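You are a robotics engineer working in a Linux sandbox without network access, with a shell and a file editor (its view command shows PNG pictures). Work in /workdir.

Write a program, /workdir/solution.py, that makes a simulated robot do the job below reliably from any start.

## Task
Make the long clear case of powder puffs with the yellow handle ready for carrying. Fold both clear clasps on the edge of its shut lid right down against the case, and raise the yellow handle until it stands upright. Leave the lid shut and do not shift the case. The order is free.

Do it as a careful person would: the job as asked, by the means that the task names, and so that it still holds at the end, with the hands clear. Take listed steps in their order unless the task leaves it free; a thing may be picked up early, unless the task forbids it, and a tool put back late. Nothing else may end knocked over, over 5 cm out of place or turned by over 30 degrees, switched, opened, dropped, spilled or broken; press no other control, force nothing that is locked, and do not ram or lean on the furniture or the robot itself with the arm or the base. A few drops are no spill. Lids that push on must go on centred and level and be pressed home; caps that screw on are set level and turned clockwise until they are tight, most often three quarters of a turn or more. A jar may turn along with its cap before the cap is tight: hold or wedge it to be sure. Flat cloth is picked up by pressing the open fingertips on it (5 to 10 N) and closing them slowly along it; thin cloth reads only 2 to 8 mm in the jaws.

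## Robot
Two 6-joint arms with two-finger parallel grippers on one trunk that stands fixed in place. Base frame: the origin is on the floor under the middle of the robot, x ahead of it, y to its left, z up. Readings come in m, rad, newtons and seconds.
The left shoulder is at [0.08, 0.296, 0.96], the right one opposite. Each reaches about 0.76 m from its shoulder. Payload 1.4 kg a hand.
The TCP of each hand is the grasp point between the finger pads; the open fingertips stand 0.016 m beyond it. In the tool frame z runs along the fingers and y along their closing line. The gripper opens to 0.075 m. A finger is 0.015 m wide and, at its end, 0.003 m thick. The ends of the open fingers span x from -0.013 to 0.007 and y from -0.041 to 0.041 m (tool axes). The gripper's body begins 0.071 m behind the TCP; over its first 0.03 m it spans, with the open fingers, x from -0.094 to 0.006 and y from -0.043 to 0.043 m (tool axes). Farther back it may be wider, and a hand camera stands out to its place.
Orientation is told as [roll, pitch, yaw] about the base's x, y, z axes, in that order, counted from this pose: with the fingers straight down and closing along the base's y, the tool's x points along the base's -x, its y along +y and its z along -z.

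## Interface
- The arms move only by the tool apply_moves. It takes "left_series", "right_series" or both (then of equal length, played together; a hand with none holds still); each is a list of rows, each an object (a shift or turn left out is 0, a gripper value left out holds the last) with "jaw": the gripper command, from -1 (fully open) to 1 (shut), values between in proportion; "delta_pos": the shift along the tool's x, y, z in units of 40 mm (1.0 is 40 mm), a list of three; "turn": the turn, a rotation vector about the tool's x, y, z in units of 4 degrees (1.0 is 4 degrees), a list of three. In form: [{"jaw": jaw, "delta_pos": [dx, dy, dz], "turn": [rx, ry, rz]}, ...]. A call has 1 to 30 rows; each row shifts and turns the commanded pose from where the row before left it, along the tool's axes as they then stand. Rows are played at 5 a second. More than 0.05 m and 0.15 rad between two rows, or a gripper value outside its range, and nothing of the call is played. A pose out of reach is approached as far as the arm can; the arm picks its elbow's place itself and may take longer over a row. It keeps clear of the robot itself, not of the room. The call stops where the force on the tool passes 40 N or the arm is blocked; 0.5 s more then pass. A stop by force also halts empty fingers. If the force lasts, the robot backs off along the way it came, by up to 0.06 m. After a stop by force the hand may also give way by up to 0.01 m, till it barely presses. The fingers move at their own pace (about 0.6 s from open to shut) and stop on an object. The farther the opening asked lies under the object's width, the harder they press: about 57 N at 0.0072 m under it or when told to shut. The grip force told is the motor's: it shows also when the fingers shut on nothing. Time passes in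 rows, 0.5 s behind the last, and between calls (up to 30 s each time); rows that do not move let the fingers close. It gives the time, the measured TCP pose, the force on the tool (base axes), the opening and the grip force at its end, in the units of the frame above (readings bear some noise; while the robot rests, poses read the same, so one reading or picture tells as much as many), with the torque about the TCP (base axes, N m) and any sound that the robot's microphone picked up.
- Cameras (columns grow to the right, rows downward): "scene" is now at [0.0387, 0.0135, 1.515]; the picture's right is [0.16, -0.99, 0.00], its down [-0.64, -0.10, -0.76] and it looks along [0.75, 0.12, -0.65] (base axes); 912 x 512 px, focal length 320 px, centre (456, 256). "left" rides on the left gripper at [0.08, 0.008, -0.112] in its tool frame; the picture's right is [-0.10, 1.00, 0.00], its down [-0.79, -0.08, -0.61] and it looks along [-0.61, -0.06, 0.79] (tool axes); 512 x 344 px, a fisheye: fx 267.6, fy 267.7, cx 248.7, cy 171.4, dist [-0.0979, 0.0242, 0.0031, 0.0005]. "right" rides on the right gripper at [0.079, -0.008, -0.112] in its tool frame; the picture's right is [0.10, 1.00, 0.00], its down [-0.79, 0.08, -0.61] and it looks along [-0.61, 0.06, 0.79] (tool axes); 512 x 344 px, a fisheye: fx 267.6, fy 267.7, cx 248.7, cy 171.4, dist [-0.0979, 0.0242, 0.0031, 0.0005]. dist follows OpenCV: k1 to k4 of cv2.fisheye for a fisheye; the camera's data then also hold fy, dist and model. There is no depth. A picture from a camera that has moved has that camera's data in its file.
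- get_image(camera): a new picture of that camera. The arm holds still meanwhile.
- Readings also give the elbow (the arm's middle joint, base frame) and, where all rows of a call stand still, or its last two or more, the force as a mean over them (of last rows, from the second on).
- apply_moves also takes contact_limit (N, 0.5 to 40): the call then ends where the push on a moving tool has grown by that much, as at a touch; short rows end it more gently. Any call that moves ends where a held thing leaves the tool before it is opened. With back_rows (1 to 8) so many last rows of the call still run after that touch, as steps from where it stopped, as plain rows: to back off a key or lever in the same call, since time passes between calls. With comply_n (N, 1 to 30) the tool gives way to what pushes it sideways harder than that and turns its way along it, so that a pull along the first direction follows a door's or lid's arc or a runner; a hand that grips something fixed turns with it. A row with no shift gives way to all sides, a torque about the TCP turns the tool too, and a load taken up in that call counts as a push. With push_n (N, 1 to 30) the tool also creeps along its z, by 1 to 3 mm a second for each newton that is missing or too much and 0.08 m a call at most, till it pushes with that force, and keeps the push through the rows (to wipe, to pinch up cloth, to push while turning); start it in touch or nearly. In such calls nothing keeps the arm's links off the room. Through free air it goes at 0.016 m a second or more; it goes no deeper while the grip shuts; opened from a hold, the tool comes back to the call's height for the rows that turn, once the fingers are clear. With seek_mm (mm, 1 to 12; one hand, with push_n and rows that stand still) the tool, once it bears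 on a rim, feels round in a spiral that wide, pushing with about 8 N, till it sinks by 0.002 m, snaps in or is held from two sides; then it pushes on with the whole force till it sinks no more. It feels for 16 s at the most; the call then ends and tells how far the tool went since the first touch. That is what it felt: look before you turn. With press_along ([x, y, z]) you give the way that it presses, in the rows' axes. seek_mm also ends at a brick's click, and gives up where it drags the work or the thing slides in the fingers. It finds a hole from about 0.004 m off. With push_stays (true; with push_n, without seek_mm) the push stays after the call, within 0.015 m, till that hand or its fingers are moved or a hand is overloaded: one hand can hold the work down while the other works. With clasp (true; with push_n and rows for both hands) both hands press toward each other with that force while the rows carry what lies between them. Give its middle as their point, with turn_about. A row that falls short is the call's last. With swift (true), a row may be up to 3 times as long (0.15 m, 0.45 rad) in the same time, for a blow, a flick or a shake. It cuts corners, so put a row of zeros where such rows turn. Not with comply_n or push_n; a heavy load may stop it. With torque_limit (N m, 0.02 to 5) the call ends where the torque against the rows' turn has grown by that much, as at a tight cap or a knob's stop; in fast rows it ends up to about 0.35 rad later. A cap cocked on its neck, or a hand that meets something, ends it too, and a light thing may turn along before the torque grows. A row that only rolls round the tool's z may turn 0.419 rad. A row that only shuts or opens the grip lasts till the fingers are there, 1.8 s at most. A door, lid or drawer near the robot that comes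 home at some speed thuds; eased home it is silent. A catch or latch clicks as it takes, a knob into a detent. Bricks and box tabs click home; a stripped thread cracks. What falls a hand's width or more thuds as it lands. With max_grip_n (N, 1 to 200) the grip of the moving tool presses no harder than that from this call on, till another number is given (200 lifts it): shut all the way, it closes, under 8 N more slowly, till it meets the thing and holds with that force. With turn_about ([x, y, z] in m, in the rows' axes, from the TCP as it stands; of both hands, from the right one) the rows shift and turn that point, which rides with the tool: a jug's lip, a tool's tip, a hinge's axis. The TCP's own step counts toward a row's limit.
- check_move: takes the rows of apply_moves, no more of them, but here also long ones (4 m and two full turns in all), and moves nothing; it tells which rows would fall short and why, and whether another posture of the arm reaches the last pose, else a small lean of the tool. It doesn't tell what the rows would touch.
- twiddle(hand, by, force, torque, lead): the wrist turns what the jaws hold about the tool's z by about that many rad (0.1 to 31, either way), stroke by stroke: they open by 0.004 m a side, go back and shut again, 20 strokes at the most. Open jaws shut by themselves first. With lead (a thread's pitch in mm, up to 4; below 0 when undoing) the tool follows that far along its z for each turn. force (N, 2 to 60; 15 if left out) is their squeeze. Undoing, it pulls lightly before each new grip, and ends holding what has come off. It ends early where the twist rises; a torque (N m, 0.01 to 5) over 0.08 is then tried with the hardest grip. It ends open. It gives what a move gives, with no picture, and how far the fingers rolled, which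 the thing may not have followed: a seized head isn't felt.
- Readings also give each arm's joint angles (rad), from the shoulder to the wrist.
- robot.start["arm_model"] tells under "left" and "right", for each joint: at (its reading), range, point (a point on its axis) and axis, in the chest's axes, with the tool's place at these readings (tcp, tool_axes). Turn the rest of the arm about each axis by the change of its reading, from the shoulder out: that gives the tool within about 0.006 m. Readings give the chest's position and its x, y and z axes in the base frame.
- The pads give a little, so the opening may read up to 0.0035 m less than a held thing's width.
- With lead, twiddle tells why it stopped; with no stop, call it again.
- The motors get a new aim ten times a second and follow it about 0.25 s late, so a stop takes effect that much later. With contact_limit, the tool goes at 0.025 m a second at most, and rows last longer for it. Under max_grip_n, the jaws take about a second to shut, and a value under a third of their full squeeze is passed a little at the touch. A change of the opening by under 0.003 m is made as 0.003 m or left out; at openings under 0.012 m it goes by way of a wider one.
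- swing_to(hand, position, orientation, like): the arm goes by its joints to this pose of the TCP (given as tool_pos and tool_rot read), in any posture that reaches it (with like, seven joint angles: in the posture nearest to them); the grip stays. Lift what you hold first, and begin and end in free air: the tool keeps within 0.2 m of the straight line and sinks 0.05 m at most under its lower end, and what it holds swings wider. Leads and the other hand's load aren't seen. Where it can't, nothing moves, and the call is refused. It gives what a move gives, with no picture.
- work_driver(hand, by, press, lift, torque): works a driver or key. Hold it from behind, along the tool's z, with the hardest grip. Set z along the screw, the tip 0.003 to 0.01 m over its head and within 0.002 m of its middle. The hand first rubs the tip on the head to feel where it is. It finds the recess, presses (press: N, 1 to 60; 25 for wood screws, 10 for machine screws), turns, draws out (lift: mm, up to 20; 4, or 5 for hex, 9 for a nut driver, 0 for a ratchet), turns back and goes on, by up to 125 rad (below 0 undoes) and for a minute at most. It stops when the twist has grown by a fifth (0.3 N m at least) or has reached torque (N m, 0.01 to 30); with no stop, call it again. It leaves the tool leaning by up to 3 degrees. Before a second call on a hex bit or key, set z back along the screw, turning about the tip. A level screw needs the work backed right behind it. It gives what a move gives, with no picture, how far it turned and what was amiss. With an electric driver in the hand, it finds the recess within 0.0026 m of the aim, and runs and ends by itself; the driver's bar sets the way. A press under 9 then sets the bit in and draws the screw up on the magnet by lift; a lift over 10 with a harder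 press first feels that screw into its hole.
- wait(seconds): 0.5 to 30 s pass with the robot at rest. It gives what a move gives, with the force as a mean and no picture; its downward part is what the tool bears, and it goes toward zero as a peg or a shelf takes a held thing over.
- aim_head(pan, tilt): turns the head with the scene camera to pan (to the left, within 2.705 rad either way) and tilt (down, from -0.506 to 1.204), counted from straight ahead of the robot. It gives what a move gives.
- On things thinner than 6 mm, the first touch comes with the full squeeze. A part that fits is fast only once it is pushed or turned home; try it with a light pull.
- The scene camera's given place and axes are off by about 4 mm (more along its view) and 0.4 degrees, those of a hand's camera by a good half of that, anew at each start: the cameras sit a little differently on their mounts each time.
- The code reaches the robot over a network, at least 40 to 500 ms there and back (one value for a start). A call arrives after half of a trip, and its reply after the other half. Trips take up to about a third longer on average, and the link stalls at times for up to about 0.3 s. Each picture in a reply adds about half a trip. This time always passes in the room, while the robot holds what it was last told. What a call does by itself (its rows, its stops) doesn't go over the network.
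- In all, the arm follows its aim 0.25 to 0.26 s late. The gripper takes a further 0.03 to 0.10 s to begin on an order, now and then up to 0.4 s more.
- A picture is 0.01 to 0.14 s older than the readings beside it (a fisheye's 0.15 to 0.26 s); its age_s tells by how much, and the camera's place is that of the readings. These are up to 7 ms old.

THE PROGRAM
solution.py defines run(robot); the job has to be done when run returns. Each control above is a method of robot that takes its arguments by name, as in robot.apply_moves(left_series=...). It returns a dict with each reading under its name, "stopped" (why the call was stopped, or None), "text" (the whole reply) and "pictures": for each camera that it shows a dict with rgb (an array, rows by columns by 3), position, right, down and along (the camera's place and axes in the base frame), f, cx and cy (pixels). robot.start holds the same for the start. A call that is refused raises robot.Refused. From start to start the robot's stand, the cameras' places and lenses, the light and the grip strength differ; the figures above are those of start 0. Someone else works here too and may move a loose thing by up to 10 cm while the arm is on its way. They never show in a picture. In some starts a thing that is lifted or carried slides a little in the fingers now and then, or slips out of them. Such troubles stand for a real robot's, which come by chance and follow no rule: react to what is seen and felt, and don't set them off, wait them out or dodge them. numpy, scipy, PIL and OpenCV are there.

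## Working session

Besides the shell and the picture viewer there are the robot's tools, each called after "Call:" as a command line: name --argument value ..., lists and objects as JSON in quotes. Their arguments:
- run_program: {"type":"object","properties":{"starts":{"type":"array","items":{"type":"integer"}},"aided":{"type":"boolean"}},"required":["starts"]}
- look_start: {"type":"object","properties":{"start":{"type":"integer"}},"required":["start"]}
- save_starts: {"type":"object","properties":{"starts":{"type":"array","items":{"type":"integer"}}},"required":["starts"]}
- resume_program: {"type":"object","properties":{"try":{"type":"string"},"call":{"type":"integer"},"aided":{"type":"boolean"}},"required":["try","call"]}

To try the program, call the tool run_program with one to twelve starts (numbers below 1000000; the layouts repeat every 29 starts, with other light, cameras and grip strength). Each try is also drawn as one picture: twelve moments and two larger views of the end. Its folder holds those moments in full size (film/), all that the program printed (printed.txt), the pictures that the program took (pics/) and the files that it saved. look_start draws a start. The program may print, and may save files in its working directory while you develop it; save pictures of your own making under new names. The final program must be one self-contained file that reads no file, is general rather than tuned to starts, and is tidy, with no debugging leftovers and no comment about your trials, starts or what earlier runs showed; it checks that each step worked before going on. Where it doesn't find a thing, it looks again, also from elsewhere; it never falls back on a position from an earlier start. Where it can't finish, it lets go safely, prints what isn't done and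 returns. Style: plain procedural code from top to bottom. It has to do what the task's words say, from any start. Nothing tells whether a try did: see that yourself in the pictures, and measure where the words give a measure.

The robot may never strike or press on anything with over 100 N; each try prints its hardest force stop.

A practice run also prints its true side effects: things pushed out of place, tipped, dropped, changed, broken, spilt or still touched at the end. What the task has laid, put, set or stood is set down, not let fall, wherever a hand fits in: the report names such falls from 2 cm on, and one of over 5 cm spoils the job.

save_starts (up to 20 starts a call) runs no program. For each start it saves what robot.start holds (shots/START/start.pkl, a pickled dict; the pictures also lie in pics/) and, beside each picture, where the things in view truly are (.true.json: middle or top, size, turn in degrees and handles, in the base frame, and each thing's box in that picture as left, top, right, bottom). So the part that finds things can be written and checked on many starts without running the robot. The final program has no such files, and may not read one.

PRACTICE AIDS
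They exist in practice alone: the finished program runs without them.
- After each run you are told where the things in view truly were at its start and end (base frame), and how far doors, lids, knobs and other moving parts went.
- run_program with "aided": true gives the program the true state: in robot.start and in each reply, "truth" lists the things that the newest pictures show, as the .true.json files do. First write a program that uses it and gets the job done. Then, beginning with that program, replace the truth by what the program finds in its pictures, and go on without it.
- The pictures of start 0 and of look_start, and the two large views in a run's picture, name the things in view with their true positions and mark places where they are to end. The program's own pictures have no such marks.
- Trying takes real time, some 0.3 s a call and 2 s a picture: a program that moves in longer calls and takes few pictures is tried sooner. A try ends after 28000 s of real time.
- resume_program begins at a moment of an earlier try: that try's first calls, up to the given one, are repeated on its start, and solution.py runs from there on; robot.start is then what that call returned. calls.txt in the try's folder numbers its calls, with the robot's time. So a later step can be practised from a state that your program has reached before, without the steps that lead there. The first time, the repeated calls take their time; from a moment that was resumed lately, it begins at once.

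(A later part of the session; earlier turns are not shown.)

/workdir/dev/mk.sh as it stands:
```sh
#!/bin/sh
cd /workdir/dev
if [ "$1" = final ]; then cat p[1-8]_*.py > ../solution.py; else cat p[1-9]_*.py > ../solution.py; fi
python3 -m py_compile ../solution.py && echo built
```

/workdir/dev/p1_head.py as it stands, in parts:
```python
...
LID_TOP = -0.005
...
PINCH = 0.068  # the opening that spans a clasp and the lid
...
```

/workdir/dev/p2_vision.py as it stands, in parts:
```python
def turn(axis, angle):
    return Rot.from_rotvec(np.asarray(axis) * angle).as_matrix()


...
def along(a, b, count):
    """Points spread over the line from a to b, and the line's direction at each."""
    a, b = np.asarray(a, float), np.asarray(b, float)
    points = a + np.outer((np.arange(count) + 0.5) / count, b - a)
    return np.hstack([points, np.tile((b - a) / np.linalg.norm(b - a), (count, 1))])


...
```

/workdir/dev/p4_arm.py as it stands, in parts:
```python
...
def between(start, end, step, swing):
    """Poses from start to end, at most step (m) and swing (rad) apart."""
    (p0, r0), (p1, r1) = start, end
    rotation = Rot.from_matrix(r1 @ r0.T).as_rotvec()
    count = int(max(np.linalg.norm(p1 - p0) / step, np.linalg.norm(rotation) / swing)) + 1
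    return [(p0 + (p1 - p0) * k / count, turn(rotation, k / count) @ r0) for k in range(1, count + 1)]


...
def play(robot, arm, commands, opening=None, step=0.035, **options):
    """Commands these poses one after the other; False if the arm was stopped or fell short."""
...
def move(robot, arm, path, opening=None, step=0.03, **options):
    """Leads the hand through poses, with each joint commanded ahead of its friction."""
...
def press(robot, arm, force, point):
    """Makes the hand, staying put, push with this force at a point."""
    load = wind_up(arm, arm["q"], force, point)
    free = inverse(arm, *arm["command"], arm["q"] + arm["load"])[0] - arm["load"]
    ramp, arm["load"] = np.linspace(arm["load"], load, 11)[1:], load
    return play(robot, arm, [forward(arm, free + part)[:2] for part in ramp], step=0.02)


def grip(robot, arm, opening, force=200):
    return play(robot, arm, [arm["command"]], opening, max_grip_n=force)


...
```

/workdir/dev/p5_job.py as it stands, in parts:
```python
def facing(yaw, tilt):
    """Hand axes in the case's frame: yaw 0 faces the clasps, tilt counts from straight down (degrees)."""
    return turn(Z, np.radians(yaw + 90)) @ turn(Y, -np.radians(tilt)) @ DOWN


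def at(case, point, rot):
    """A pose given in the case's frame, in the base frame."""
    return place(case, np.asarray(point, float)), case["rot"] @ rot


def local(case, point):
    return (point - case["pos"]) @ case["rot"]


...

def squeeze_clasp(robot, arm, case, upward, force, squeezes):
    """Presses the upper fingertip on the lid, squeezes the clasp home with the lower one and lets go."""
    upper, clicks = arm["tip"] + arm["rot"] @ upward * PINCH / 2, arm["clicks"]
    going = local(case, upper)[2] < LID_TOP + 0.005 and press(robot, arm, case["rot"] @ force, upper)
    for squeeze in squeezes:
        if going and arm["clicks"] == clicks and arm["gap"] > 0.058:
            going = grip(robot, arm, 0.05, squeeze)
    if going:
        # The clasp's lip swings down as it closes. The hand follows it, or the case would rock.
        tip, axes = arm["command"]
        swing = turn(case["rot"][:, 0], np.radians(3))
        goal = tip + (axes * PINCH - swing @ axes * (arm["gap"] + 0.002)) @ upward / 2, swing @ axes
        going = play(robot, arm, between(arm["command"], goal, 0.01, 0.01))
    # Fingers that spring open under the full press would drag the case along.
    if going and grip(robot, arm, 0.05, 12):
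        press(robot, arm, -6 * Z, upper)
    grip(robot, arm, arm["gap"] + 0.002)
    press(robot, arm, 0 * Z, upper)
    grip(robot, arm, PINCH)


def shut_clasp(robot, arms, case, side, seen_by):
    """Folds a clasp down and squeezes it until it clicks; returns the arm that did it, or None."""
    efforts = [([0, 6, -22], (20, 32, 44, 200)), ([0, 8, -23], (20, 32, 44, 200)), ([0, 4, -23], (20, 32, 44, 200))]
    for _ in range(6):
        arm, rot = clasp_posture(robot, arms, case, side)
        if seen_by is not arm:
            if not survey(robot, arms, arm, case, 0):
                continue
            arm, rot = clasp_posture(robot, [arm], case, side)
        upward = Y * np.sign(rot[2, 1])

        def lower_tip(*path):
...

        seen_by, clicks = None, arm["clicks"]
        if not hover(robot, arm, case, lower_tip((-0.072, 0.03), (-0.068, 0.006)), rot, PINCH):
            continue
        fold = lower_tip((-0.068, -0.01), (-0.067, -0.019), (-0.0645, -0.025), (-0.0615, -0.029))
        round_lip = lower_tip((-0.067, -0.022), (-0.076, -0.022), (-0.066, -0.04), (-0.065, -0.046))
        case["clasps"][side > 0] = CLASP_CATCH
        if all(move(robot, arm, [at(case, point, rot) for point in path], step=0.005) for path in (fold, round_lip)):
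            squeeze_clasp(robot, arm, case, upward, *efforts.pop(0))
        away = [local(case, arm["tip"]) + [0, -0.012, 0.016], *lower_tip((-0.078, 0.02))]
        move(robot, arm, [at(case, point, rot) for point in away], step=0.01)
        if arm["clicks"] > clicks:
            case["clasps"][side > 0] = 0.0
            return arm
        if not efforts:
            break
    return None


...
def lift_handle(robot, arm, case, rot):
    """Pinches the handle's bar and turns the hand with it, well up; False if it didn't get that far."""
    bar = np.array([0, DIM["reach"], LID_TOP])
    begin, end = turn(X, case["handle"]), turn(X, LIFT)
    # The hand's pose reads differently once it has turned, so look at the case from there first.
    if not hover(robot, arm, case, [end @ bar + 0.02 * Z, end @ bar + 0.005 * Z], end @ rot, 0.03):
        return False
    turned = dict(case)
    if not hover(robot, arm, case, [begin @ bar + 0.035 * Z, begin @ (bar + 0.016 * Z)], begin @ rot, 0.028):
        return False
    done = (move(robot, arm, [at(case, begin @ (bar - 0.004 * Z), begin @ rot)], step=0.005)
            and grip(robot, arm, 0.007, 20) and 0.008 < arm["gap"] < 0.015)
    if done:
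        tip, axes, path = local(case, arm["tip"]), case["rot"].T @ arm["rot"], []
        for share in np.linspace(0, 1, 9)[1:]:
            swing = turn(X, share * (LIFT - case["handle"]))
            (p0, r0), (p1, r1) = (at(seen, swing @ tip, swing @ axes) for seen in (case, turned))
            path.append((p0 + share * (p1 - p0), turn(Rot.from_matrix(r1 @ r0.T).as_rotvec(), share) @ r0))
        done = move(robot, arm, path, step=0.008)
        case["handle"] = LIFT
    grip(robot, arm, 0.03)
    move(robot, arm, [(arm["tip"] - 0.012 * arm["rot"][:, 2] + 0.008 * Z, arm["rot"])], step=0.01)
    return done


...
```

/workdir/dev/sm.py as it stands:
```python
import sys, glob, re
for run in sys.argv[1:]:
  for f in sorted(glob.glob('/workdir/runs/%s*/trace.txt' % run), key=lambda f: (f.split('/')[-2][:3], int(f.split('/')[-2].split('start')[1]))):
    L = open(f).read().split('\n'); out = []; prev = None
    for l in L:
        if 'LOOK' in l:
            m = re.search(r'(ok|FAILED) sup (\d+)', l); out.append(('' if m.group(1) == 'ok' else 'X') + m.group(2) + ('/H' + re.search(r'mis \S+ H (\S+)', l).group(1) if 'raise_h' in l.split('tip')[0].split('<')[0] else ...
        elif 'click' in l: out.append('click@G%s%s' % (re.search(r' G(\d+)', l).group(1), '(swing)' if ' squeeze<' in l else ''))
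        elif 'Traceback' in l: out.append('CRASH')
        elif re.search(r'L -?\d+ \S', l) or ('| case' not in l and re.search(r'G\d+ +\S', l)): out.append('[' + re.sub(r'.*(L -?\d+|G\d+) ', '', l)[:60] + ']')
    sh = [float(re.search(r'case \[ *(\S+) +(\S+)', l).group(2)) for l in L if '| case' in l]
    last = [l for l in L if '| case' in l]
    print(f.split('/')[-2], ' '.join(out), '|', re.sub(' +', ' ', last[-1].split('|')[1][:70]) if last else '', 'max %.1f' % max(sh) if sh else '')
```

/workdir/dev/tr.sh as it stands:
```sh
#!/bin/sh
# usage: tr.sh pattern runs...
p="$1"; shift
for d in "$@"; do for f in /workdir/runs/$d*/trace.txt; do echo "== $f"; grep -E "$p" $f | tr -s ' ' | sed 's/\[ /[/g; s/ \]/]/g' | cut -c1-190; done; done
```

```bash
cd /workdir/dev && python3 - <<'EOF'
s = open('p4_arm.py').read()
s = s.replace('''    ramp, arm["load"] = np.linspace(arm["load"], load, 11)[1:], load
''', '''    ramp = np.linspace(arm["load"], load, 2 + int(np.abs(load - arm["load"]).max() / 0.028))[1:]
    arm["load"] = load
''')
open('p4_arm.py', 'w').write(s)
s = open('p5_job.py').read()
a = s.index('def squeeze_clasp'); b = s.index('def shut_clasp')
s = s[:a] + '''def squeeze_clasp(robot, arm, case, upward):
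    """Presses the upper fingertip on the lid, squeezes the clasp home with the lower one and lets go."""
    upper, clicks, width = arm["tip"] + arm["rot"] @ upward * PINCH / 2, arm["clicks"], PINCH
    going = local(case, upper)[2] < LID_TOP + 0.005 and press(robot, arm, -22 * Z, upper)
    for squeeze in (20, 32, 44):
        if going and arm["clicks"] == clicks and arm["gap"] > 0.058:
            going = grip(robot, arm, 0.05, squeeze)
    # The clasp's lip swings down as it closes. The hand follows it, or the case would rock.
    # A stiff clasp also takes a shove, as little as will do, or the upper fingertip would slip.
    for degrees, shove in ((3, 2), (1, 4), (1, 6), (1, 7.5)):
        if going and arm["clicks"] == clicks:
            going = press(robot, arm, case["rot"] @ [0, shove, -22 - shove], upper)
        if going:
            tip, axes = arm["command"]
            swing = turn(case["rot"][:, 0], np.radians(degrees))
            goal = tip + (axes * width - swing @ axes * (arm["gap"] + 0.002)) @ upward / 2, swing @ axes
            width = arm["gap"] + 0.002
            going = play(robot, arm, between(arm["command"], goal, 0.01, 0.01))
        if arm["clicks"] > clicks or arm["gap"] < 0.052:
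            break
    # Fingers that spring open under the full press would drag the case along.
    if going and grip(robot, arm, 0.05, 12):
        press(robot, arm, -6 * Z, upper)
    grip(robot, arm, arm["gap"] + 0.002)
    press(robot, arm, 0 * Z, upper)
    grip(robot, arm, PINCH)


''' + s[b:]
s = s.replace('''    efforts = [([0, 6, -22], (20, 32, 44, 200)), ([0, 8, -23], (20, 32, 44, 200)), ([0, 4, -23], (20, 32, 44, 200))]
    for _ in range(6):''', '''    for _ in range(5):''')
s = s.replace("squeeze_clasp(robot, arm, case, upward, *efforts.pop(0))", "squeeze_clasp(robot, arm, case, upward)")
s = s.replace('''        if not efforts:
            break
''', '')
s = s.replace('''    done = (move(robot, arm, [at(case, begin @ (bar - 0.004 * Z), begin @ rot)], step=0.005)
            and grip(robot, arm, 0.007, 20) and 0.008 < arm["gap"] < 0.015)
    if done:
''', '''    if move(robot, arm, [at(case, begin @ (bar - 0.004 * Z), begin @ rot)], step=0.005):
        grip(robot, arm, 0.007, 20)
    done = 0.008 < arm["gap"] < 0.015
    if done:
''')
open('p5_job.py', 'w').write(s)
EOF
./mk.sh
cat > sq.sh <<'EOF'
#!/bin/sh
# squeeze summary
cd /workdir/dev; ./tr.sh "squeeze" "$@" | sed 's/off \[[^]]*\]//; s/ H -0//; s/ L -*0//; s/<squeeze//; s/<shut_cl//' | awk '/==/{print; next} /G[2-9][0-9]|click|stop|short/{print; p=1; next} /gap 6[78].* G0/{print}' | cut -c1-150
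EOF
chmod +x sq.sh
```

```text
built
```

Call:
run_program --starts '[8,22,5,7]' --aided true

```text
start 8: the program ran to its end; ended at 136 s after 75 calls; force stops 0; side effects: none; picture: runs/024_start8/film.png
truly, at the start (base frame, m): carry handle middle [0.572, 0.077, 0.829], turned to -0.0 degrees (shut 0.0, open 90.0); stained powder puff middle [0.46, 0.136, 0.779]; powder puff middle [0.469, 0.128, 0.778]; powder puff middle [0.478, 0.125, 0.779]; powder puff middle [0.484, 0.12, 0.78]; powder puff middle [0.492, 0.104, 0.777]; powder puff middle [0.508, 0.096, 0.78]; powder puff middle [0.51, 0.086, 0.777]; powder puff middle [0.525, 0.083, 0.778]; puff case lid middle [0.552, 0.057, 0.822], turned to -0.0 degrees (shut 0.0, open 184.0); powder puff middle [0.525, 0.071, 0.777]; powder puff middle [0.543, 0.068, 0.779]; powder puff middle [0.543, 0.056, 0.777]; puff case middle [0.55, 0.055, 0.779], turned -45.0 degrees; powder puff middle [0.554, 0.044, 0.775]; powder puff middle [0.562, 0.038, 0.778]
truly, at the end (base frame, m): left clasp middle [0.47, 0.072, 0.807], turned to -0.0 degrees (shut 0.0, open 100.0); right clasp middle [0.575, -0.033, 0.807], turned to -0.0 degrees (shut 0.0, open 100.0); carry handle middle [0.563, 0.059, 0.858], turned to 89.6 degrees (shut 0.0, open 90.0); powder compact lid middle [0.243, 0.614, 0.799], turned to 110.0 degrees (shut 0.0, open 125.0); powder compact middle [0.198, 0.58, 0.756], turned -53.0 degrees; stained powder puff middle [0.472, 0.139, 0.779]; powder puff middle [0.48, 0.13, 0.778]; powder puff middle [0.489, 0.128, 0.779]; powder puff middle [0.495, 0.123, 0.78]; powder puff middle [0.503, 0.106, 0.777]; powder puff middle [0.512, 0.104, 0.776]; powder puff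 middle [0.519, 0.099, 0.78]; powder puff middle [0.521, 0.089, 0.777]
truly, parts that move: carry handle turns from 0 (shut) to 90 (open) degrees: -0 at the start, -0 to 89.6 on the way, 89.6 at the end; puff case lid turns from 0 (shut) to 184 (open) degrees: -0 at the start, -0 to -0 on the way, -0 at the end; powder compact lid turns from 0 (shut) to 125 (open) degrees: 110 at the start, 110 to 110 on the way, 110 at the end; left clasp turns from 0 (shut) to 100 (open) degrees: 74.8 at the start, -0 to 74.8 on the way, -0 at the end; right clasp turns from 0 (shut) to 100 (open) degrees: 74.8 at the start, -0 to 74.8 on the way, -0 at the end
Both clasps clicked shut and the handle stands upright.

start 22: the program ran to its end; ended at 133 s after 70 calls; force stops 0; side effects: none; picture: runs/024_start22/film.png
truly, at the start (base frame, m): left clasp middle [0.384, 0.065, 0.817], turned to 74.8 degrees (shut 0.0, open 100.0); carry handle middle [0.501, 0.077, 0.829], turned to -0.0 degrees (shut 0.0, open 90.0); stained powder puff middle [0.39, 0.136, 0.779]; powder puff middle [0.398, 0.128, 0.778]; powder puff middle [0.407, 0.125, 0.779]; powder puff middle [0.413, 0.12, 0.78]; powder puff middle [0.421, 0.104, 0.777]; powder puff middle [0.431, 0.101, 0.776]; powder puff middle [0.437, 0.096, 0.78]; puff case lid middle [0.481, 0.057, 0.822], turned to -0.0 degrees (shut 0.0, open 184.0); powder puff middle [0.44, 0.086, 0.777]; powder puff middle [0.455, 0.084, 0.778]; powder puff middle [0.455, 0.071, 0.777]; powder puff middle [0.473, 0.068, 0.779]; powder puff middle [0.473, 0.057, 0.777]; puff case middle [0.479, 0.055, 0.779], turned -45.0 degrees
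truly, at the end (base frame, m): left clasp middle [0.395, 0.07, 0.807], turned to -0.0 degrees (shut 0.0, open 100.0); right clasp middle [0.501, -0.034, 0.807], turned to -0.0 degrees (shut 0.0, open 100.0); carry handle middle [0.488, 0.059, 0.858], turned to 88.5 degrees (shut 0.0, open 90.0); stained powder puff middle [0.396, 0.137, 0.779]; powder puff middle [0.404, 0.128, 0.778]; powder puff middle [0.413, 0.126, 0.779]; powder puff middle [0.419, 0.121, 0.78]; powder puff middle [0.428, 0.105, 0.777]; powder puff middle [0.437, 0.102, 0.776]; powder puff middle [0.443, 0.097, 0.78]; powder puff middle [0.446, 0.087, 0.777]; powder puff middle [0.461, 0.085, 0.778]; locking flap middle [0.658, 0.421, 0.893], turned to -0.0 degrees (shut 0.0, open 100.0); powder puff middle [0.461, 0.073, 0.777]; puff case lid middle [0.487, 0.058, 0.822], turned to -0.0 degrees (shut 0.0, open 184.0); powder puff middle [0.478, 0.068, 0.779]
truly, parts that move: left clasp turns from 0 (shut) to 100 (open) degrees: 74.8 at the start, -0 to 74.8 on the way, -0 at the end; carry handle turns from 0 (shut) to 90 (open) degrees: -0 at the start, -0 to 88.5 on the way, 88.5 at the end; puff case lid turns from 0 (shut) to 184 (open) degrees: -0 at the start, -0 to -0 on the way, -0 at the end; right clasp turns from 0 (shut) to 100 (open) degrees: 74.8 at the start, -0 to 74.8 on the way, -0 at the end; powder compact lid turns from 0 (shut) to 125 (open) degrees: 110 at the start, 110 to 110 on the way, 110 at the end; locking flap turns from 0 (shut) to 100 (open) degrees: -0 at the start, -0 to -0 on the way, -0 at the end
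Both clasps clicked shut and the handle stands upright.

start 5: the program ran to its end; ended at 141 s after 81 calls; force stops 0; side effects: none; picture: runs/024_start5/film.png
truly, at the start (base frame, m): left clasp middle [0.317, -0.326, 0.817], turned to 74.8 degrees (shut 0.0, open 100.0); right clasp middle [0.317, -0.474, 0.817], turned to 74.8 degrees (shut 0.0, open 100.0); carry handle middle [0.409, -0.4, 0.829], turned to -0.0 degrees (shut 0.0, open 90.0); puff case lid middle [0.38, -0.4, 0.822], turned to -0.0 degrees (shut 0.0, open 184.0); powder puff middle [0.372, -0.35, 0.777]; powder puff middle [0.377, -0.341, 0.78]; powder puff middle [0.371, -0.325, 0.777]; powder puff middle [0.372, -0.371, 0.777]; powder puff middle [0.377, -0.308, 0.78]; powder puff middle [0.376, -0.333, 0.776]; powder puff middle [0.38, -0.363, 0.778]; powder puff middle [0.372, -0.291, 0.778]; powder puff middle [0.377, -0.299, 0.779]; powder puff middle [0.374, -0.394, 0.777]; powder puff middle [0.382, -0.386, 0.779]; stained powder puff middle [0.372, -0.279, 0.779]
truly, at the end (base frame, m): left clasp middle [0.335, -0.326, 0.807], turned to -0.0 degrees (shut 0.0, open 100.0); right clasp middle [0.334, -0.474, 0.807], turned to -0.0 degrees (shut 0.0, open 100.0); carry handle middle [0.391, -0.4, 0.858], turned to 90.5 degrees (shut 0.0, open 90.0); puff case lid middle [0.391, -0.4, 0.822], turned to -0.0 degrees (shut 0.0, open 184.0); powder puff middle [0.383, -0.371, 0.777]; powder puff middle [0.382, -0.35, 0.777]; powder puff middle [0.384, -0.394, 0.777]; powder puff middle [0.388, -0.341, 0.78]; powder puff middle [0.391, -0.386, 0.779]; powder puff middle [0.391, -0.362, 0.778]; powder puff middle [0.385, -0.421, 0.778]; powder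 puff middle [0.382, -0.325, 0.777]; powder puff middle [0.381, -0.43, 0.777]; powder puff middle [0.384, -0.411, 0.775]; powder puff middle [0.387, -0.333, 0.776]; powder puff middle [0.379, -0.438, 0.776]
truly, parts that move: left clasp turns from 0 (shut) to 100 (open) degrees: 74.8 at the start, -0 to 74.8 on the way, -0 at the end; right clasp turns from 0 (shut) to 100 (open) degrees: 74.8 at the start, -0 to 74.8 on the way, -0 at the end; carry handle turns from 0 (shut) to 90 (open) degrees: -0 at the start, -0 to 97.1 on the way, 90.5 at the end; puff case lid turns from 0 (shut) to 184 (open) degrees: -0 at the start, -0 to -0 on the way, -0 at the end
Both clasps clicked shut and the handle stands upright.

start 7: the program ran to its end; ended at 136 s after 67 calls; force stops 0; side effects: none; picture: runs/024_start7/film.png
truly, at the start (base frame, m): left clasp middle [0.42, 0.029, 0.817], turned to 74.8 degrees (shut 0.0, open 100.0); carry handle middle [0.537, 0.042, 0.829], turned to -0.0 degrees (shut 0.0, open 90.0); stained powder puff middle [0.425, 0.101, 0.779]; powder puff middle [0.433, 0.093, 0.778]; powder puff middle [0.443, 0.09, 0.779]; powder puff middle [0.449, 0.085, 0.78]; powder puff middle [0.457, 0.068, 0.777]; powder puff middle [0.472, 0.061, 0.78]; powder puff middle [0.475, 0.051, 0.777]; puff case lid middle [0.516, 0.021, 0.822], turned to -0.0 degrees (shut 0.0, open 184.0); powder puff middle [0.49, 0.048, 0.778]; powder puff middle [0.49, 0.036, 0.777]; powder puff middle [0.508, 0.033, 0.779]; powder puff middle [0.508, 0.021, 0.777]; puff case middle [0.514, 0.019, 0.779], turned -45.0 degrees; powder puff middle [0.519, 0.009, 0.775]
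truly, at the end (base frame, m): left clasp middle [0.432, 0.036, 0.807], turned to -0.0 degrees (shut 0.0, open 100.0); right clasp middle [0.539, -0.066, 0.807], turned to -0.0 degrees (shut 0.0, open 100.0); carry handle middle [0.525, 0.026, 0.858], turned to 88.5 degrees (shut 0.0, open 90.0); puff case lid middle [0.524, 0.026, 0.822], turned to -0.0 degrees (shut 0.0, open 184.0); powder puff middle [0.514, 0.035, 0.779]; powder puff middle [0.516, 0.025, 0.777]; powder puff middle [0.497, 0.04, 0.777]; powder puff middle [0.497, 0.052, 0.778]; powder puff middle [0.536, 0.007, 0.778]; powder puff middle [0.527, 0.013, 0.775]; puff case middle [0.522, 0.024, 0.779], turned -43.0 degrees; powder puff middle [0.482, 0.054, 0.777]; powder puff middle [0.479, 0.064, 0.78]; powder puff middle [0.539, -0.002, 0.777]; powder puff middle [0.544, -0.009, 0.776]; powder puff middle [0.473, 0.069, 0.776]
truly, parts that move: left clasp turns from 0 (shut) to 100 (open) degrees: 74.8 at the start, 0 to 74.8 on the way, -0 at the end; carry handle turns from 0 (shut) to 90 (open) degrees: -0 at the start, -0 to 88.5 on the way, 88.5 at the end; puff case lid turns from 0 (shut) to 184 (open) degrees: -0 at the start, -0 to 0.2 on the way, -0 at the end; powder compact lid turns from 0 (shut) to 125 (open) degrees: 110 at the start, 110 to 110 on the way, 110 at the end; right clasp turns from 0 (shut) to 100 (open) degrees: 74.8 at the start, -0 to 74.8 on the way, -0 at the end; locking flap turns from 0 (shut) to 100 (open) degrees: -0 at the start, -0 to -0 on the way, -0 at the end
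    centre, cloud, inverse = np.zeros(7), 4 * doubt, np.linalg.inv(doubt)
                                                     ~~~~~~~~~~~~~^^^^^^^
    ainv = _umath_linalg.inv(a, signature=signature)
    raise LinAlgError("Singular matrix")
numpy.linalg.LinAlgError: Singular matrix
```

```bash
cd /workdir/dev && python3 sm.py 024 | cut -c1-300; ./sq.sh 024
```

```text
024_start5 89 58 54 click@G36(swing) 55 53 click@G33(swing) 53 45 41 36 33 36/H54 35/H86 36/H96 37/H89 |  case [ 0. 11. 0.] 0.0 H 90 C [-0. -0.] L -0 max 13.0
024_start7 83 76 64 click@G37(swing) 49 47 click@G39(swing) 54 38 42 40 40 43/H54 CRASH |  case [2.1 9.2 0. ] 1.6 H 88 C [-0. -0.] L -0 max 9.2
024_start8 94 76 69 click@G37(swing) 52 50 click@G43(swing) 48 40 38 43 44 40/H53 42/H86 42/H89 |  case [6.4 9.2 0. ] 0.0 H 90 C [-0. -0.] L -0 max 9.2
024_start22 88 84 73 click@G34(swing) 52 48 click@G33(swing) 47 36 40 38 39 39/H54 42/H84 41/H88 |  case [3.5 4.9 0. ] 0.4 H 88 C [-0. -0.] L -0 max 4.9
== /workdir/runs/024_start22/trace.txt
 14 t 30 r grip tip [-81. -42.2 -38.4]  F [-1. -2. 20.] gap 65.3 G28 | case [0. 0. 0.] 0.0 C [18. 74.7]
 15 t 31 r grip tip [-81.6 -41. -37.6]  F [-1. -3. 20.] gap 64.4 G34 | case [0. 0. 0.] 0.0 C [9.6 74.7]
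 16 t 32 r press tip [-82.8 -41.6 -40.]  F [0. -6. 22.] gap 64.4 G33 | case [0. 0. 0.] 0.0 C [9.5 74.7]
 17 t 34 r squeeze tip [-83. -39.4 -38.2]  F [-1. -2. 22.] gap 61.7 G34 | case [0. 1.4 0.] 0.0 C [-0. 74.7] heard: click
 22 t 41 r grip tip [-82.3 -30.8 -25.1]  F [-1. 1. -0.] gap 68.0 G0 | case [-0.7 0.7 0.] 0.0 C [-0. 74.7]
 33 t 64 r grip tip [69.3 -39.6 -34.8]  F [-0. -1. 23.] gap 65.7 G28 | case [0. 1.4 0.] 0.0 C [-0. 8.7]
 34 t 65 r grip tip [69. -39.7 -35.6]  F [-1. -4. 22.] gap 65.3 G36 | case [0. 1.4 0.] 0.0 C [-0. 8.5]
 35 t 66 r press tip [68.3 -40. -38.]  F [0. -4. 23.] gap 65.3 G34 | case [0. 1.4 0.] 0.0 C [-0. 8.]
 36 t 68 r squeeze tip [68.6 -38.7 -35.8]  F [-1. -3. 23.] gap 62.4 G33 | case [0. 1.4 0.] 0.0 C [-0. -0.] heard: click
 41 t 75 r grip tip [71.1 -31.1 -24.3]  F [-1. -1. -0.] gap 68.0 G0 | case [0. 1.4 0.] 0.0 C [-0. -0.]
== /workdir/runs/024_start5/trace.txt
 19 t 32 r grip tip [-81.6 -31.5 -26.7]  F [-3. -4. 23.] gap 61.2 G34 | case [-1. 8. 0.] -2.3 C [9.6 74.7]
 20 t 33 r grip tip [-81.7 -31.8 -27.]  F [-2. -3. 23.] gap 61.2 G34 | case [-1. 8. 0.] -2.3 C [9.5 74.7]
 21 t 34 r press tip [-81.2 -31. -26.9]  F [-2. -5. 23.] gap 61.0 G34 | case [-1. 8. 0.] -2.3 C [9.4 74.7]
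 22 t 36 r squeeze tip [-79.2 -29. -28.2]  F [-3. -2. 23.] gap 59.3 G38 | case [0. 10. 0.] -1.7 C [1.5 74.7]
 23 t 37 r press tip [-79. -28.9 -28.3]  F [-2. -3. 23.] gap 59.3 G38 | case [0. 10. 0.] -1.7 C [1.1 74.7]
 24 t 38 r squeeze tip [-78.7 -29.1 -28.9]  F [-3. -0. 25.] gap 58.9 G36 | case [0. 10. 0.] -1.7 C [-0. 74.7] heard: click
 29 t 46 r grip tip [-80.2 -26.5 -22.9]  F [0. 0. -1.] gap 67.8 G0 | case [0. 10. 0.] -1.7 C [-0. 74.7]
 40 t 69 r grip tip [67.5 -37.1 -29.9]  F [-0. -1. 21.] gap 62.5 G28 | case [0. 12. 0.] -1.1 C [-0. 10.]
 41 t 70 r grip tip [67.8 -36.9 -29.8]  F [-1. -2. 20.] gap 62.1 G44 | case [0. 12. 0.] -0.6 C [-0. 8.9]
 42 t 71 r press tip [66.9 -36.7 -31.3]  F [-2. -3. 21.] gap 62.1 G44 | case [0. 12. 0.] -0.6 C [-0. 8.6]
 43 t 73 r squeeze tip [68.7 -35.8 -31.2]  F [-1. -1. 22.] gap 60.6 G35 | case [0. 12. 0.] -0.6 C [-0. 1.7]
 44 t 74 r press tip [67.8 -35.4 -31.9]  F [-1. -1. 22.] gap 60.4 G36 | case [1. 12. 0.] -0.6 C [-0. 1.6]
 45 t 75 r squeeze tip [68.5 -35.5 -32.2]  F [-2. -1. 23.] gap 60.2 G33 | case [1. 12. 0.] -0.6 C [-0. 0.2] heard: click
 50 t 83 r grip tip [71.9 -31.6 -25.2]  F [1. 1. 0.] gap 67.6 G0 | case [1. 12. 0.] -0.6 C [-0. -0.]
== /workdir/runs/024_start7/trace.txt
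 14 t 32 r grip tip [-83.4 -43.1 -38.5]  F [-1. -5. 21.] gap 64.2 G28 | case [-0.7 2.1 0.] 0.0 C [12.6 74.8]
 15 t 33 r grip tip [-83.7 -41.4 -37.6]  F [-0. -4. 21.] gap 63.5 G38 | case [0. 2.8 1.] 0.0 C [9.3 74.8]
 16 t 35 r press tip [-84.2 -41.2 -38.4]  F [0. -3. 21.] gap 63.5 G38 | case [0. 2.8 1.] 0.0 C [9. 74.8]
 17 t 37 r squeeze tip [-84.4 -40.1 -38.3]  F [0. -3. 20.] gap 61.9 G40 | case [0. 2.8 0.] 0.0 C [3.1 74.8]
 18 t 38 r press tip [-84. -40.3 -39.5]  F [-0. -1. 22.] gap 61.9 G39 | case [0. 2.8 0.] 0.0 C [2. 74.8]
 19 t 40 r squeeze tip [-84.2 -39.9 -39.6]  F [0. -1. 21.] gap 61.2 G37 | case [0. 2.8 0.] 0.0 C [0. 74.8] heard: click
 24 t 49 r grip tip [-83.5 -31.3 -25.5]  F [-1. 1. -0.] gap 68.0 G0 | case [0. 2.8 0.] 0.0 C [-0. 74.8]
 35 t 74 r grip tip [67.6 -39.4 -33.7]  F [-0. -2. 23.] gap 64.2 G30 | case [0. 4.2 0.] 0.4 C [-0. 9.4]
 36 t 75 r grip tip [67.7 -39. -33.4]  F [-1. -2. 22.] gap 63.8 G41 | case [0. 4.2 0.] 0.4 C [-0. 8.3]
 37 t 76 r press tip [67.2 -39. -37.]  F [0. -5. 24.] gap 63.8 G41 | case [0. 4.2 0.] 0.4 C [-0. 8.1]
 38 t 79 r squeeze tip [67.5 -36.9 -34.5]  F [2. -0. 23.] gap 61.9 G39 | case [0. 4.2 0.] 0.4 C [-0. -0.] heard: click
 43 t 87 r grip tip [70.2 -30.5 -24.5]  F [-2. -6. 1.] gap 67.6 G0 | case [0. 4.2 0.] 0.4 C [-0. -0.]
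== /workdir/runs/024_start8/trace.txt
 17 t 31 r grip tip [-87.8 -45. -39.6]  F [-0. 1. 22.] gap 66.3 G27 | case [0. 0. 0.] 0.0 C [9.7 74.8]
 18 t 32 r grip tip [-87.8 -44.4 -39.5]  F [-1. -1. 22.] gap 65.7 G43 | case [0. 0. 0.] 0.0 C [7.7 74.8]
 19 t 34 r press tip [-87.1 -44.1 -39.8]  F [-1. -3. 22.] gap 65.4 G42 | case [0. 0. 0.] 0.0 C [7.1 74.8]
 20 t 36 r squeeze tip [-86.7 -43.4 -38.1]  F [0. -0. 21.] gap 62.3 G37 | case [0. 0. 0.] 0.0 C [-0. 74.8] heard: click
 25 t 43 r grip tip [-82.2 -34.8 -24.3]  F [0. -2. 0.] gap 67.6 G0 | case [0. 0. 0.] 0.0 C [-0. 74.8]
 36 t 65 r grip tip [67.5 -40.8 -38.3]  F [2. 3. 21.] gap 65.4 G28 | case [0.7 0.7 0.] 0.4 C [-0. 9.5]
 37 t 66 r grip tip [66.7 -40. -38.1]  F [1. 0. 20.] gap 65.1 G44 | case [0. 1.4 0.] 0.4 C [-0. 8.4]
 38 t 67 r press tip [67.3 -39. -38.5]  F [1. -2. 23.] gap 64.8 G43 | case [0. 1.4 0.] 0.4 C [-0. 7.7]
 39 t 70 r squeeze tip [68. -39.5 -39.]  F [0. -1. 22.] gap 62.6 G43 | case [0. 1.4 0.] 0.4 C [-0. -0.] heard: click
 44 t 78 r grip tip [71.6 -32. -24.2]  F [1. 2. 0.] gap 68.2 G0 | case [0.7 2.1 0.] 0.4 C [-0. -0.]
```

```bash
cd /workdir/dev && tail -32 ../runs/024_start7/trace.txt | grep -v '\^\^\|~~' | cut -c1-200 | tail -22; ./tr.sh "." 024_start5 | sed 's/ H -0//; s/ L -*0//' | sed -n 2,18p
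```

```text
 66 t135 l move<settle     tip [ 0.5  9.9 54.5] off [ 0.5 -0.1 -0.5] F [ 1.  0. -2.] gap 60.0 G0 | case [2.1 9.2 0. ] 1.6 H 88 C [-0. -0.] L -0
Traceback (most recent call last):
  File "solution.py", line 722, in logged_run
    try: plain_run(Spy(robot))
  File "solution.py", line 666, in run
    if raise_handle(robot, arms, case):
  File "solution.py", line 643, in raise_handle
    seen = hover(robot, arm, case, [np.array([0, 0.01, 0.055])], rot, PUSH, handles)
  File "solution.py", line 502, in hover
    if not (settle(robot, arm, at(case, point, rot), opening) and look(robot, arm, case, handles=handles)):
  File "solution.py", line 713, in logged_look
    S['case'] = case; before = dict(case, clasps=list(case['clasps'])); ok = plain_look(robot, arm, case, *a, **kw); T = true_case()
  File "solution.py", line 299, in look
    fits = [fit_case(pic, blob, shifted(guess, np.r_[jolt[:6], 0], arm["tip"]), arm["tip"], spread)
  File "solution.py", line 208, in fit_case
    centre, cloud, inverse = np.zeros(7), 4 * doubt, np.linalg.inv(doubt)
numpy.linalg.LinAlgError: Singular matrix

find (array([379.4, -390.5, 824.3]), 92)
 4 t 6 l move<park tip [-770.9 -88.8 150.7] off [-3.3 0.6 -0.3] F [2. -2. 0.] gap 75.0 G0 | case [0. 0. 0.] 0.0 C [74.8 74.8]
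 5 t 9 r move<settle tip [0.5 -99.6 82.5] off [0.5 0.4 2.5] F [1. 2. 2.] gap 75.0 G0 | case [0. 0. 0.] 0.0 C [74.8 74.8]
 6 LOOK survey<shut_cl tip [-3.4 -100.5 78.2] ok sup 89 mis 0.40 H -1 err [-0. -1.5 -0.8] [0.7 0.3 -3.] | case [0. 0. 0.] 0.0 C [74.8 74.8]
 10 t 13 r move<settle tip [-83.2 -43.4 44.7] off [-1.1 -0.2 -3.3] F [0. 1. 2.] gap 68.0 G0 | case [0. 0. 0.] 0.0 C [74.8 74.8]
 11 t 14 r move<settle tip [-83. -43.5 49.2] off [-0.8 -0.3 1.2] F [2. 1. -1.] gap 68.0 G0 | case [0. 0. 0.] 0.0 C [74.8 74.8]
 12 LOOK shut_cl tip [-82.5 -46. 48.5] ok sup 58 mis 0.50 err [3.2 0.7 -0.5] [-0.5 0.3 -2.] | case [0. 0. 0.] 0.0 H -0 C [74.8 74.8]
 13 t 16 r move<settle tip [-83.3 -40.8 22.] off [-1.2 -1.7 -2.] F [1. 0. 3.] gap 68.0 G0 | case [0. 0. 0.] 0.0 C [74.8 74.8]
 14 LOOK shut_cl tip [-82.2 -40.9 22.5] ok sup 54 mis 0.42 err [4.3 0.4 -0.1] [-0.4 0.5 -2.1] | case [0. 0. 0.] 0.0 H -0 C [74.8 74.8]
 15 t 19 r move<<genexp tip [-85.1 -32.3 -8.2] off [-3. 0.4 2.8] F [-2. -5. 6.] gap 67.8 G0 | case [0. 2. 0.] -0.6 C [10.2 74.8]
 16 t 22 r move<<genexp tip [-82.1 -30.3 -20.6] off [0. 5.8 7.3] F [1. -2. 5.] gap 68.0 G0 | case [-1. 8. 0.] -2.3 C [11.2 74.8]
 17 t 25 r press<squeeze tip [-82.6 -35.6 -28.] off [-0.5 0.6 0.] F [-1. -3. 23.] gap 69.0 G6 | case [-1. 8. 0.] -2.3 C [11.2 74.8]
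 18 t 31 r grip<squeeze tip [-83. -33.2 -27.2] off [-0.9 3. 0.8] F [-0. -2. 22.] gap 61.6 G17 | case [-1. 8. 0.] -2.3 C [10.4 74.7]
 19 t 32 r grip<squeeze tip [-81.6 -31.5 -26.7] off [0.5 4.6 1.2] F [-3. -4. 23.] gap 61.2 G34 | case [-1. 8. 0.] -2.3 C [9.6 74.7]
 20 t 33 r grip<squeeze tip [-81.7 -31.8 -27.] off [0.4 4.3 1.] F [-2. -3. 23.] gap 61.2 G34 | case [-1. 8. 0.] -2.3 C [9.5 74.7]
 21 t 34 r press<squeeze tip [-81.2 -31. -26.9] off [0.9 5.1 1.1] F [-2. -5. 23.] gap 61.0 G34 | case [-1. 8. 0.] -2.3 C [9.4 74.7]
 22 t 36 r squeeze<shut_cl tip [-79.2 -29. -28.2] off [2.9 7.1 -0.2] F [-3. -2. 23.] gap 59.3 G38 | case [0. 10. 0.] -1.7 C [1.5 74.7]
```

```bash
cd /workdir/dev && ./tr.sh "lift_h" 024 | grep -v "settle" | sed 's/ C \[-0. -0.\]//; s/ L -*0//; s/<raise_h//; s/<lift_ha//' | awk '/==/{print; n=0; next} {n++; if (n>=4) print}' | cut -c1-170
```

```text
== /workdir/runs/024_start22/trace.txt
 54 LOOK lift_ha tip [4.8 33.6 9.2] ok sup 39 mis 0.49 H -1 err [1.8 -0.4 -9.4] [-1.2 0.6 0.6] | case [0. 1.4 0.] 0.0 H -0
 55 t 98 l move tip [0.7 36.1 -8.4] off [0.7 0.2 1.] F [0. -0. 2.] gap 27.4 G0 | case [0. 1.4 0.] 0.0 H -0
 56 t100 l grip tip [1.6 36.3 -8.3] off [1.6 0.4 1.1] F [-1. -1. 1.] gap 10.9 G28 | case [0.7 3.5 0.] 0.4 H -0
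 57 t104 l move tip [3.9 20.6 24.6] off [0.2 0.2 -0.] F [-2. -1. 4.] gap 10.9 G28 | case [3.5 4.9 0.] 0.4 H 56
 58 t106 l grip tip [3.9 21.2 25.1] off [0.2 0.8 0.5] F [-1. 0. 1.] gap 30.0 G0 | case [3.5 4.9 0.] 0.4 H 56
 59 t107 l move tip [-3.4 14.1 39.2] off [0. 0.6 0.7] F [6. 1. -3.] gap 30.0 G0 | case [3.5 4.9 0.] 0.4 H 56
== /workdir/runs/024_start5/trace.txt
 61 LOOK lift_ha tip [-2. 35.1 10.9] ok sup 33 mis 0.43 H -1 err [0.8 4.1 1.] [4. -1. 0.6] | case [1. 12. 0.] -0.6 H -0
 62 t100 r move tip [-0.5 34.7 -3.8] off [-0.5 -1.2 5.5] F [-1. -3. 4.] gap 27.2 G0 | case [1. 12. 0.] -0.6 H -0
 63 t102 r grip tip [0.7 38.5 -3.8] off [0.7 2.6 5.6] F [0. 0. 5.] gap 10.8 G27 | case [1. 13. 0.] -1.1 H -0
 64 t106 r move tip [-2.5 26.5 21.7] off [-0.8 -1.6 -4.2] F [-1. 1. 4.] gap 11.0 G27 | case [0. 11. 0.] 0.0 H 55
 65 t107 r grip tip [-2.9 27.5 22.8] off [-1.1 -0.6 -3.] F [1. -0. 2.] gap 30.0 G0 | case [0. 11. 0.] 0.0 H 55
 66 t109 r move tip [-11.1 20.4 40.2] off [0.4 0.9 5.2] F [1. 3. -2.] gap 30.0 G0 | case [0. 11. 0.] 0.0 H 55
== /workdir/runs/024_start7/trace.txt
 55 LOOK lift_ha tip [3. 32.7 9.1] ok sup 40 mis 0.51 H -1 err [3.9 -4.6 -4.1] [1.2 -0.1 1.8] | case [0. 4.2 0.] 0.4 H -0
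 56 t112 l move tip [1. 35.5 -7.5] off [1. -0.4 1.7] F [3. 1. 3.] gap 27.4 G0 | case [0.7 4.9 0.] 0.4 H -0
 57 t114 l grip tip [1.9 36.9 -7.3] off [1.9 0.9 1.9] F [-1. -1. 2.] gap 11.0 G25 | case [1.4 7.1 0.] 1.2 H -0
 58 t119 l move tip [7.7 25.8 21.] off [-1.4 -0.3 -1.1] F [0. 0. 3.] gap 11.0 G25 | case [2.1 9.2 0.] 1.6 H 56
 59 t120 l grip tip [7.3 25.5 20.6] off [-1.8 -0.6 -1.5] F [0. 0. 1.] gap 30.0 G0 | case [2.1 9.2 0.] 1.6 H 56
 60 t122 l move tip [0.7 17.6 33.9] off [0.7 0.2 0.] F [4. 1. -1.] gap 30.0 G0 | case [2.1 9.2 0.] 1.6 H 56
== /workdir/runs/024_start8/trace.txt
 59 LOOK lift_ha tip [3.1 35. 7.1] ok sup 44 mis 0.49 H -1 err [6. -1.1 -8.] [1.3 0.8 -0.2] | case [0.7 2.1 0.] 0.4 H -0
 60 t103 l move tip [2. 37.3 -8.] off [2. 1.3 1.2] F [5. 3. 1.] gap 27.3 G0 | case [0.7 2.1 0.] 0.4 H -0
 61 t105 l grip tip [2.1 36.6 -7.8] off [2.1 0.6 1.4] F [1. 0. 1.] gap 10.9 G24 | case [1.4 4.2 0.] 1.2 H 0
 62 t109 l move tip [8.7 28.4 19.5] off [1.1 0.8 -0.5] F [1. 1. 2.] gap 10.9 G23 | case [6.4 9.2 0.] 0.0 H 54
 63 t110 l grip tip [9.2 28.6 19.8] off [1.7 1. -0.2] F [-0. 1. 2.] gap 30.1 G0 | case [6.4 9.2 0.] 0.0 H 54
 64 t111 l move tip [4.6 22. 33.8] off [2.7 1.3 0.6] F [5. 1. -2.] gap 30.1 G0 | case [6.4 9.2 0.] 0.0 H 54
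```

```bash
cd /workdir/dev && ./tr.sh "genexp" 024 023 | sed 's/ H -0//; s/ L -*0//; s/move<<genexp//; s/gap [0-9.]* G[0-9]*//' | cut -c1-150 | head -44; python3 - <<'EOF'
import numpy as np
src = ''.join(open(f'/workdir/dev/{f}').read() for f in ('p1_head.py','p2_vision.py','p3_find.py','p4_arm.py','p5_job.py'))
exec(src)
np.set_printoptions(precision=2, suppress=True)
for roll in (1,-1):
  for lean in (-30, 0, 20):
    rot = facing(0, 32) @ turn(Z, roll * np.pi / 2) @ turn(Y, -np.radians(lean)); print(roll, lean, rot[:,0], rot[:,1], rot[:,2])
EOF
```

```text
== /workdir/runs/024_start22/trace.txt
 10 t 16 r  tip [-81.9 -33.8 -11.2] off [0.6 -1.2 -0.3] F [0. -5. 1.]  | case [0. 0. 0.] 0.0 C [19.4 74.8]
 11 t 19 r  tip [-81.7 -33.8 -24.5] off [0.8 2.4 3.5] F [-0. -4. 3.]  | case [0. 0. 0.] 0.0 C [19.3 74.8]
 29 t 51 r  tip [69.7 -32.6 -11.9] off [0.2 0.1 -0.9] F [-2. -5. 1.]  | case [-0.7 0.7 0.] 0.0 C [-0. 11.1]
 30 t 54 r  tip [69.6 -33.7 -23.8] off [0.1 2.5 4.2] F [-1. -5. 2.]  | case [0. 1.4 0.] 0.0 C [-0. 11.1]
== /workdir/runs/024_start5/trace.txt
 15 t 19 r  tip [-85.1 -32.3 -8.2] off [-3. 0.4 2.8] F [-2. -5. 6.]  | case [0. 2. 0.] -0.6 C [10.2 74.8]
 16 t 22 r  tip [-82.1 -30.3 -20.6] off [0. 5.8 7.3] F [1. -2. 5.]  | case [-1. 8. 0.] -2.3 C [11.2 74.8]
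 36 t 56 r  tip [67.7 -34.4 -11.8] off [-1.8 -1.7 -0.9] F [-2. -3. 1.]  | case [0. 10. 0.] -1.7 C [-0. 11.1]
 37 t 59 r  tip [70.2 -33.9 -23.4] off [0.8 2.3 4.5] F [-1. -1. 4.]  | case [0. 11. 0.] -1.1 C [-0. 11.2]
== /workdir/runs/024_start7/trace.txt
 10 t 18 r  tip [-82. -33.4 -12.6] off [0.5 -0.7 -1.6] F [1. -6. -0.]  | case [0. 0. 0.] 0.0 C [15.4 74.8]
 11 t 22 r  tip [-82.6 -35.6 -24.6] off [-0.1 0.5 3.4] F [-0. -4. 2.]  | case [0. 1.4 0.] 0.0 C [15.3 74.8]
 31 t 60 r  tip [69.7 -33.5 -11.1] off [0.2 -0.9 -0.1] F [-2. -6. 1.]  | case [0. 2.8 0.] 0.0 C [-0. 16.2]
 32 t 64 r  tip [69.1 -34. -23.7] off [-0.4 2.2 4.2] F [-1. -5. 2.]  | case [-0.7 3.5 0.] 0.4 C [-0. 11.2]
== /workdir/runs/024_start8/trace.txt
 13 t 18 r  tip [-83. -34.8 -12.] off [-0.5 -2.1 -1.] F [0. -6. 1.]  | case [0. 0. 0.] 0.0 C [11.2 74.8]
 14 t 21 r  tip [-82.7 -36.4 -25.2] off [-0.2 -0.2 2.8] F [-0. -5. 2.]  | case [0. 0. 0.] 0.0 C [11.2 74.8]
 32 t 52 r  tip [70.6 -32.6 -10.7] off [1.1 0. 0.3] F [-2. -6. 1.]  | case [0.7 0.7 0.] 0.4 C [-0. 11.2]
 33 t 55 r  tip [71. -34.2 -23.6] off [1.5 2. 4.4] F [-2. -6. 3.]  | case [0.7 0.7 0.] 0.4 C [-0. 11.2]
== /workdir/runs/023_start22/trace.txt
 11 t 17 r  tip [-83.1 -34. -11.7] off [-0.6 -1.3 -0.7] F [1. -5. 1.]  | case [0. 0. 0.] 0.0 C [19. 74.8]
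 12 t 20 r  tip [-82.8 -35.2 -26.4] off [-0.3 1. 1.6] F [0. -4. 2.]  | case [0. 0. 0.] 0.0 C [19. 74.8]
 30 t 53 r  tip [69.6 -34.5 -10.1] off [0.1 -1.8 0.8] F [-1. -5. 1.]  | case [0. 9.9 0.] -0.4 C [-0. 18.]
 31 t 56 r  tip [70. -35.3 -23.9] off [0.5 0.9 4.1] F [-1. -4. 1.]  | case [0. 9.9 0.] -0.4 C [-0. 17.5]
== /workdir/runs/023_start5/trace.txt
 16 t 20 r  tip [-84.5 -32.8 -7.8] off [-2.4 -0.2 3.2] F [-2. -3. 4.]  | case [0. 1. 0.] -0.6 C [10.2 74.8]
 17 t 23 r  tip [-82.3 -29.5 -20.4] off [-0.2 6.7 7.6] F [0. -1. 5.]  | case [-1. 6. 0.] -2.3 C [11.2 74.8]
 37 t 58 r  tip [68.6 -32.6 -10.8] off [-0.9 0.1 0.2] F [1. -2. 1.]  | case [1. 15. 0.] 0.0 C [-0. 11.2]
 38 t 61 r  tip [68.7 -35.3 -23.2] off [-0.8 0.9 4.7] F [-0. -3. 5.]  | case [2. 16. 0.] 0.6 C [-0. 11.2]
== /workdir/runs/023_start6/trace.txt
 10 t 16 r  tip [-81.2 -33.6 -12.2] off [1.3 -0.9 -1.2] F [1. -6. 1.]  | case [-0.7 -0.7 0.] 0.0 C [12.7 74.8]
 11 t 19 r  tip [-82.6 -36.3 -24.4] off [-0.1 -0.2 3.6] F [1. -7. 1.]  | case [-0.7 0.7 0.] 0.0 C [11.2 74.8]
 28 t 52 r  tip [69.7 -33.3 -11.2] off [0.2 -0.7 -0.2] F [-1. -7. 1.]  | case [-1.4 7.1 0.] 0.4 C [-0. 15.5]
 29 t 55 r  tip [68.5 -35.8 -23.8] off [-1. 0.3 4.2] F [-1. -7. 3.]  | case [-1.4 7.1 0.] 0.4 C [-0. 11.2]
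== /workdir/runs/023_start8/trace.txt
 13 t 18 r  tip [-83.2 -34.4 -11.4] off [-0.7 -1.8 -0.5] F [-0. -6. 2.]  | case [0. 0. 0.] 0.0 C [11.2 74.8]
 14 t 21 r  tip [-81.7 -35.3 -25.] off [0.8 0.9 2.9] F [-0. -4. 1.]  | case [0. 0. 0.] 0.0 C [11.2 74.8]
 32 t 53 r  tip [72.3 -32.7 -11.4] off [2.8 -0. -0.4] F [0. -1. 1.]  | case [2.8 19.8 0.] 0.8 C [-0. 11.1]
 33 t 56 r  tip [70.7 -34.2 -23.7] off [1.2 2. 4.3] F [-1. -6. 2.]  | case [2.8 19.8 0.] 0.8 C [-0. 11.2]
1 -30 [-0.87 -0.26  0.42] [-0.    0.85  0.53] [-0.5   0.46 -0.73]
1 0 [-1.  0. -0.] [-0.    0.85  0.53] [ 0.    0.53 -0.85]
1 20 [-0.94  0.18 -0.29] [-0.    0.85  0.53] [ 0.34  0.5  -0.8 ]
-1 -30 [ 0.87 -0.26  0.42] [-0.   -0.85 -0.53] [ 0.5   0.46 -0.73]
-1 0 [ 1. -0. -0.] [-0.   -0.85 -0.53] [ 0.    0.53 -0.85]
-1 20 [ 0.94  0.18 -0.29] [-0.   -0.85 -0.53] [-0.34  0.5  -0.8 ]
```

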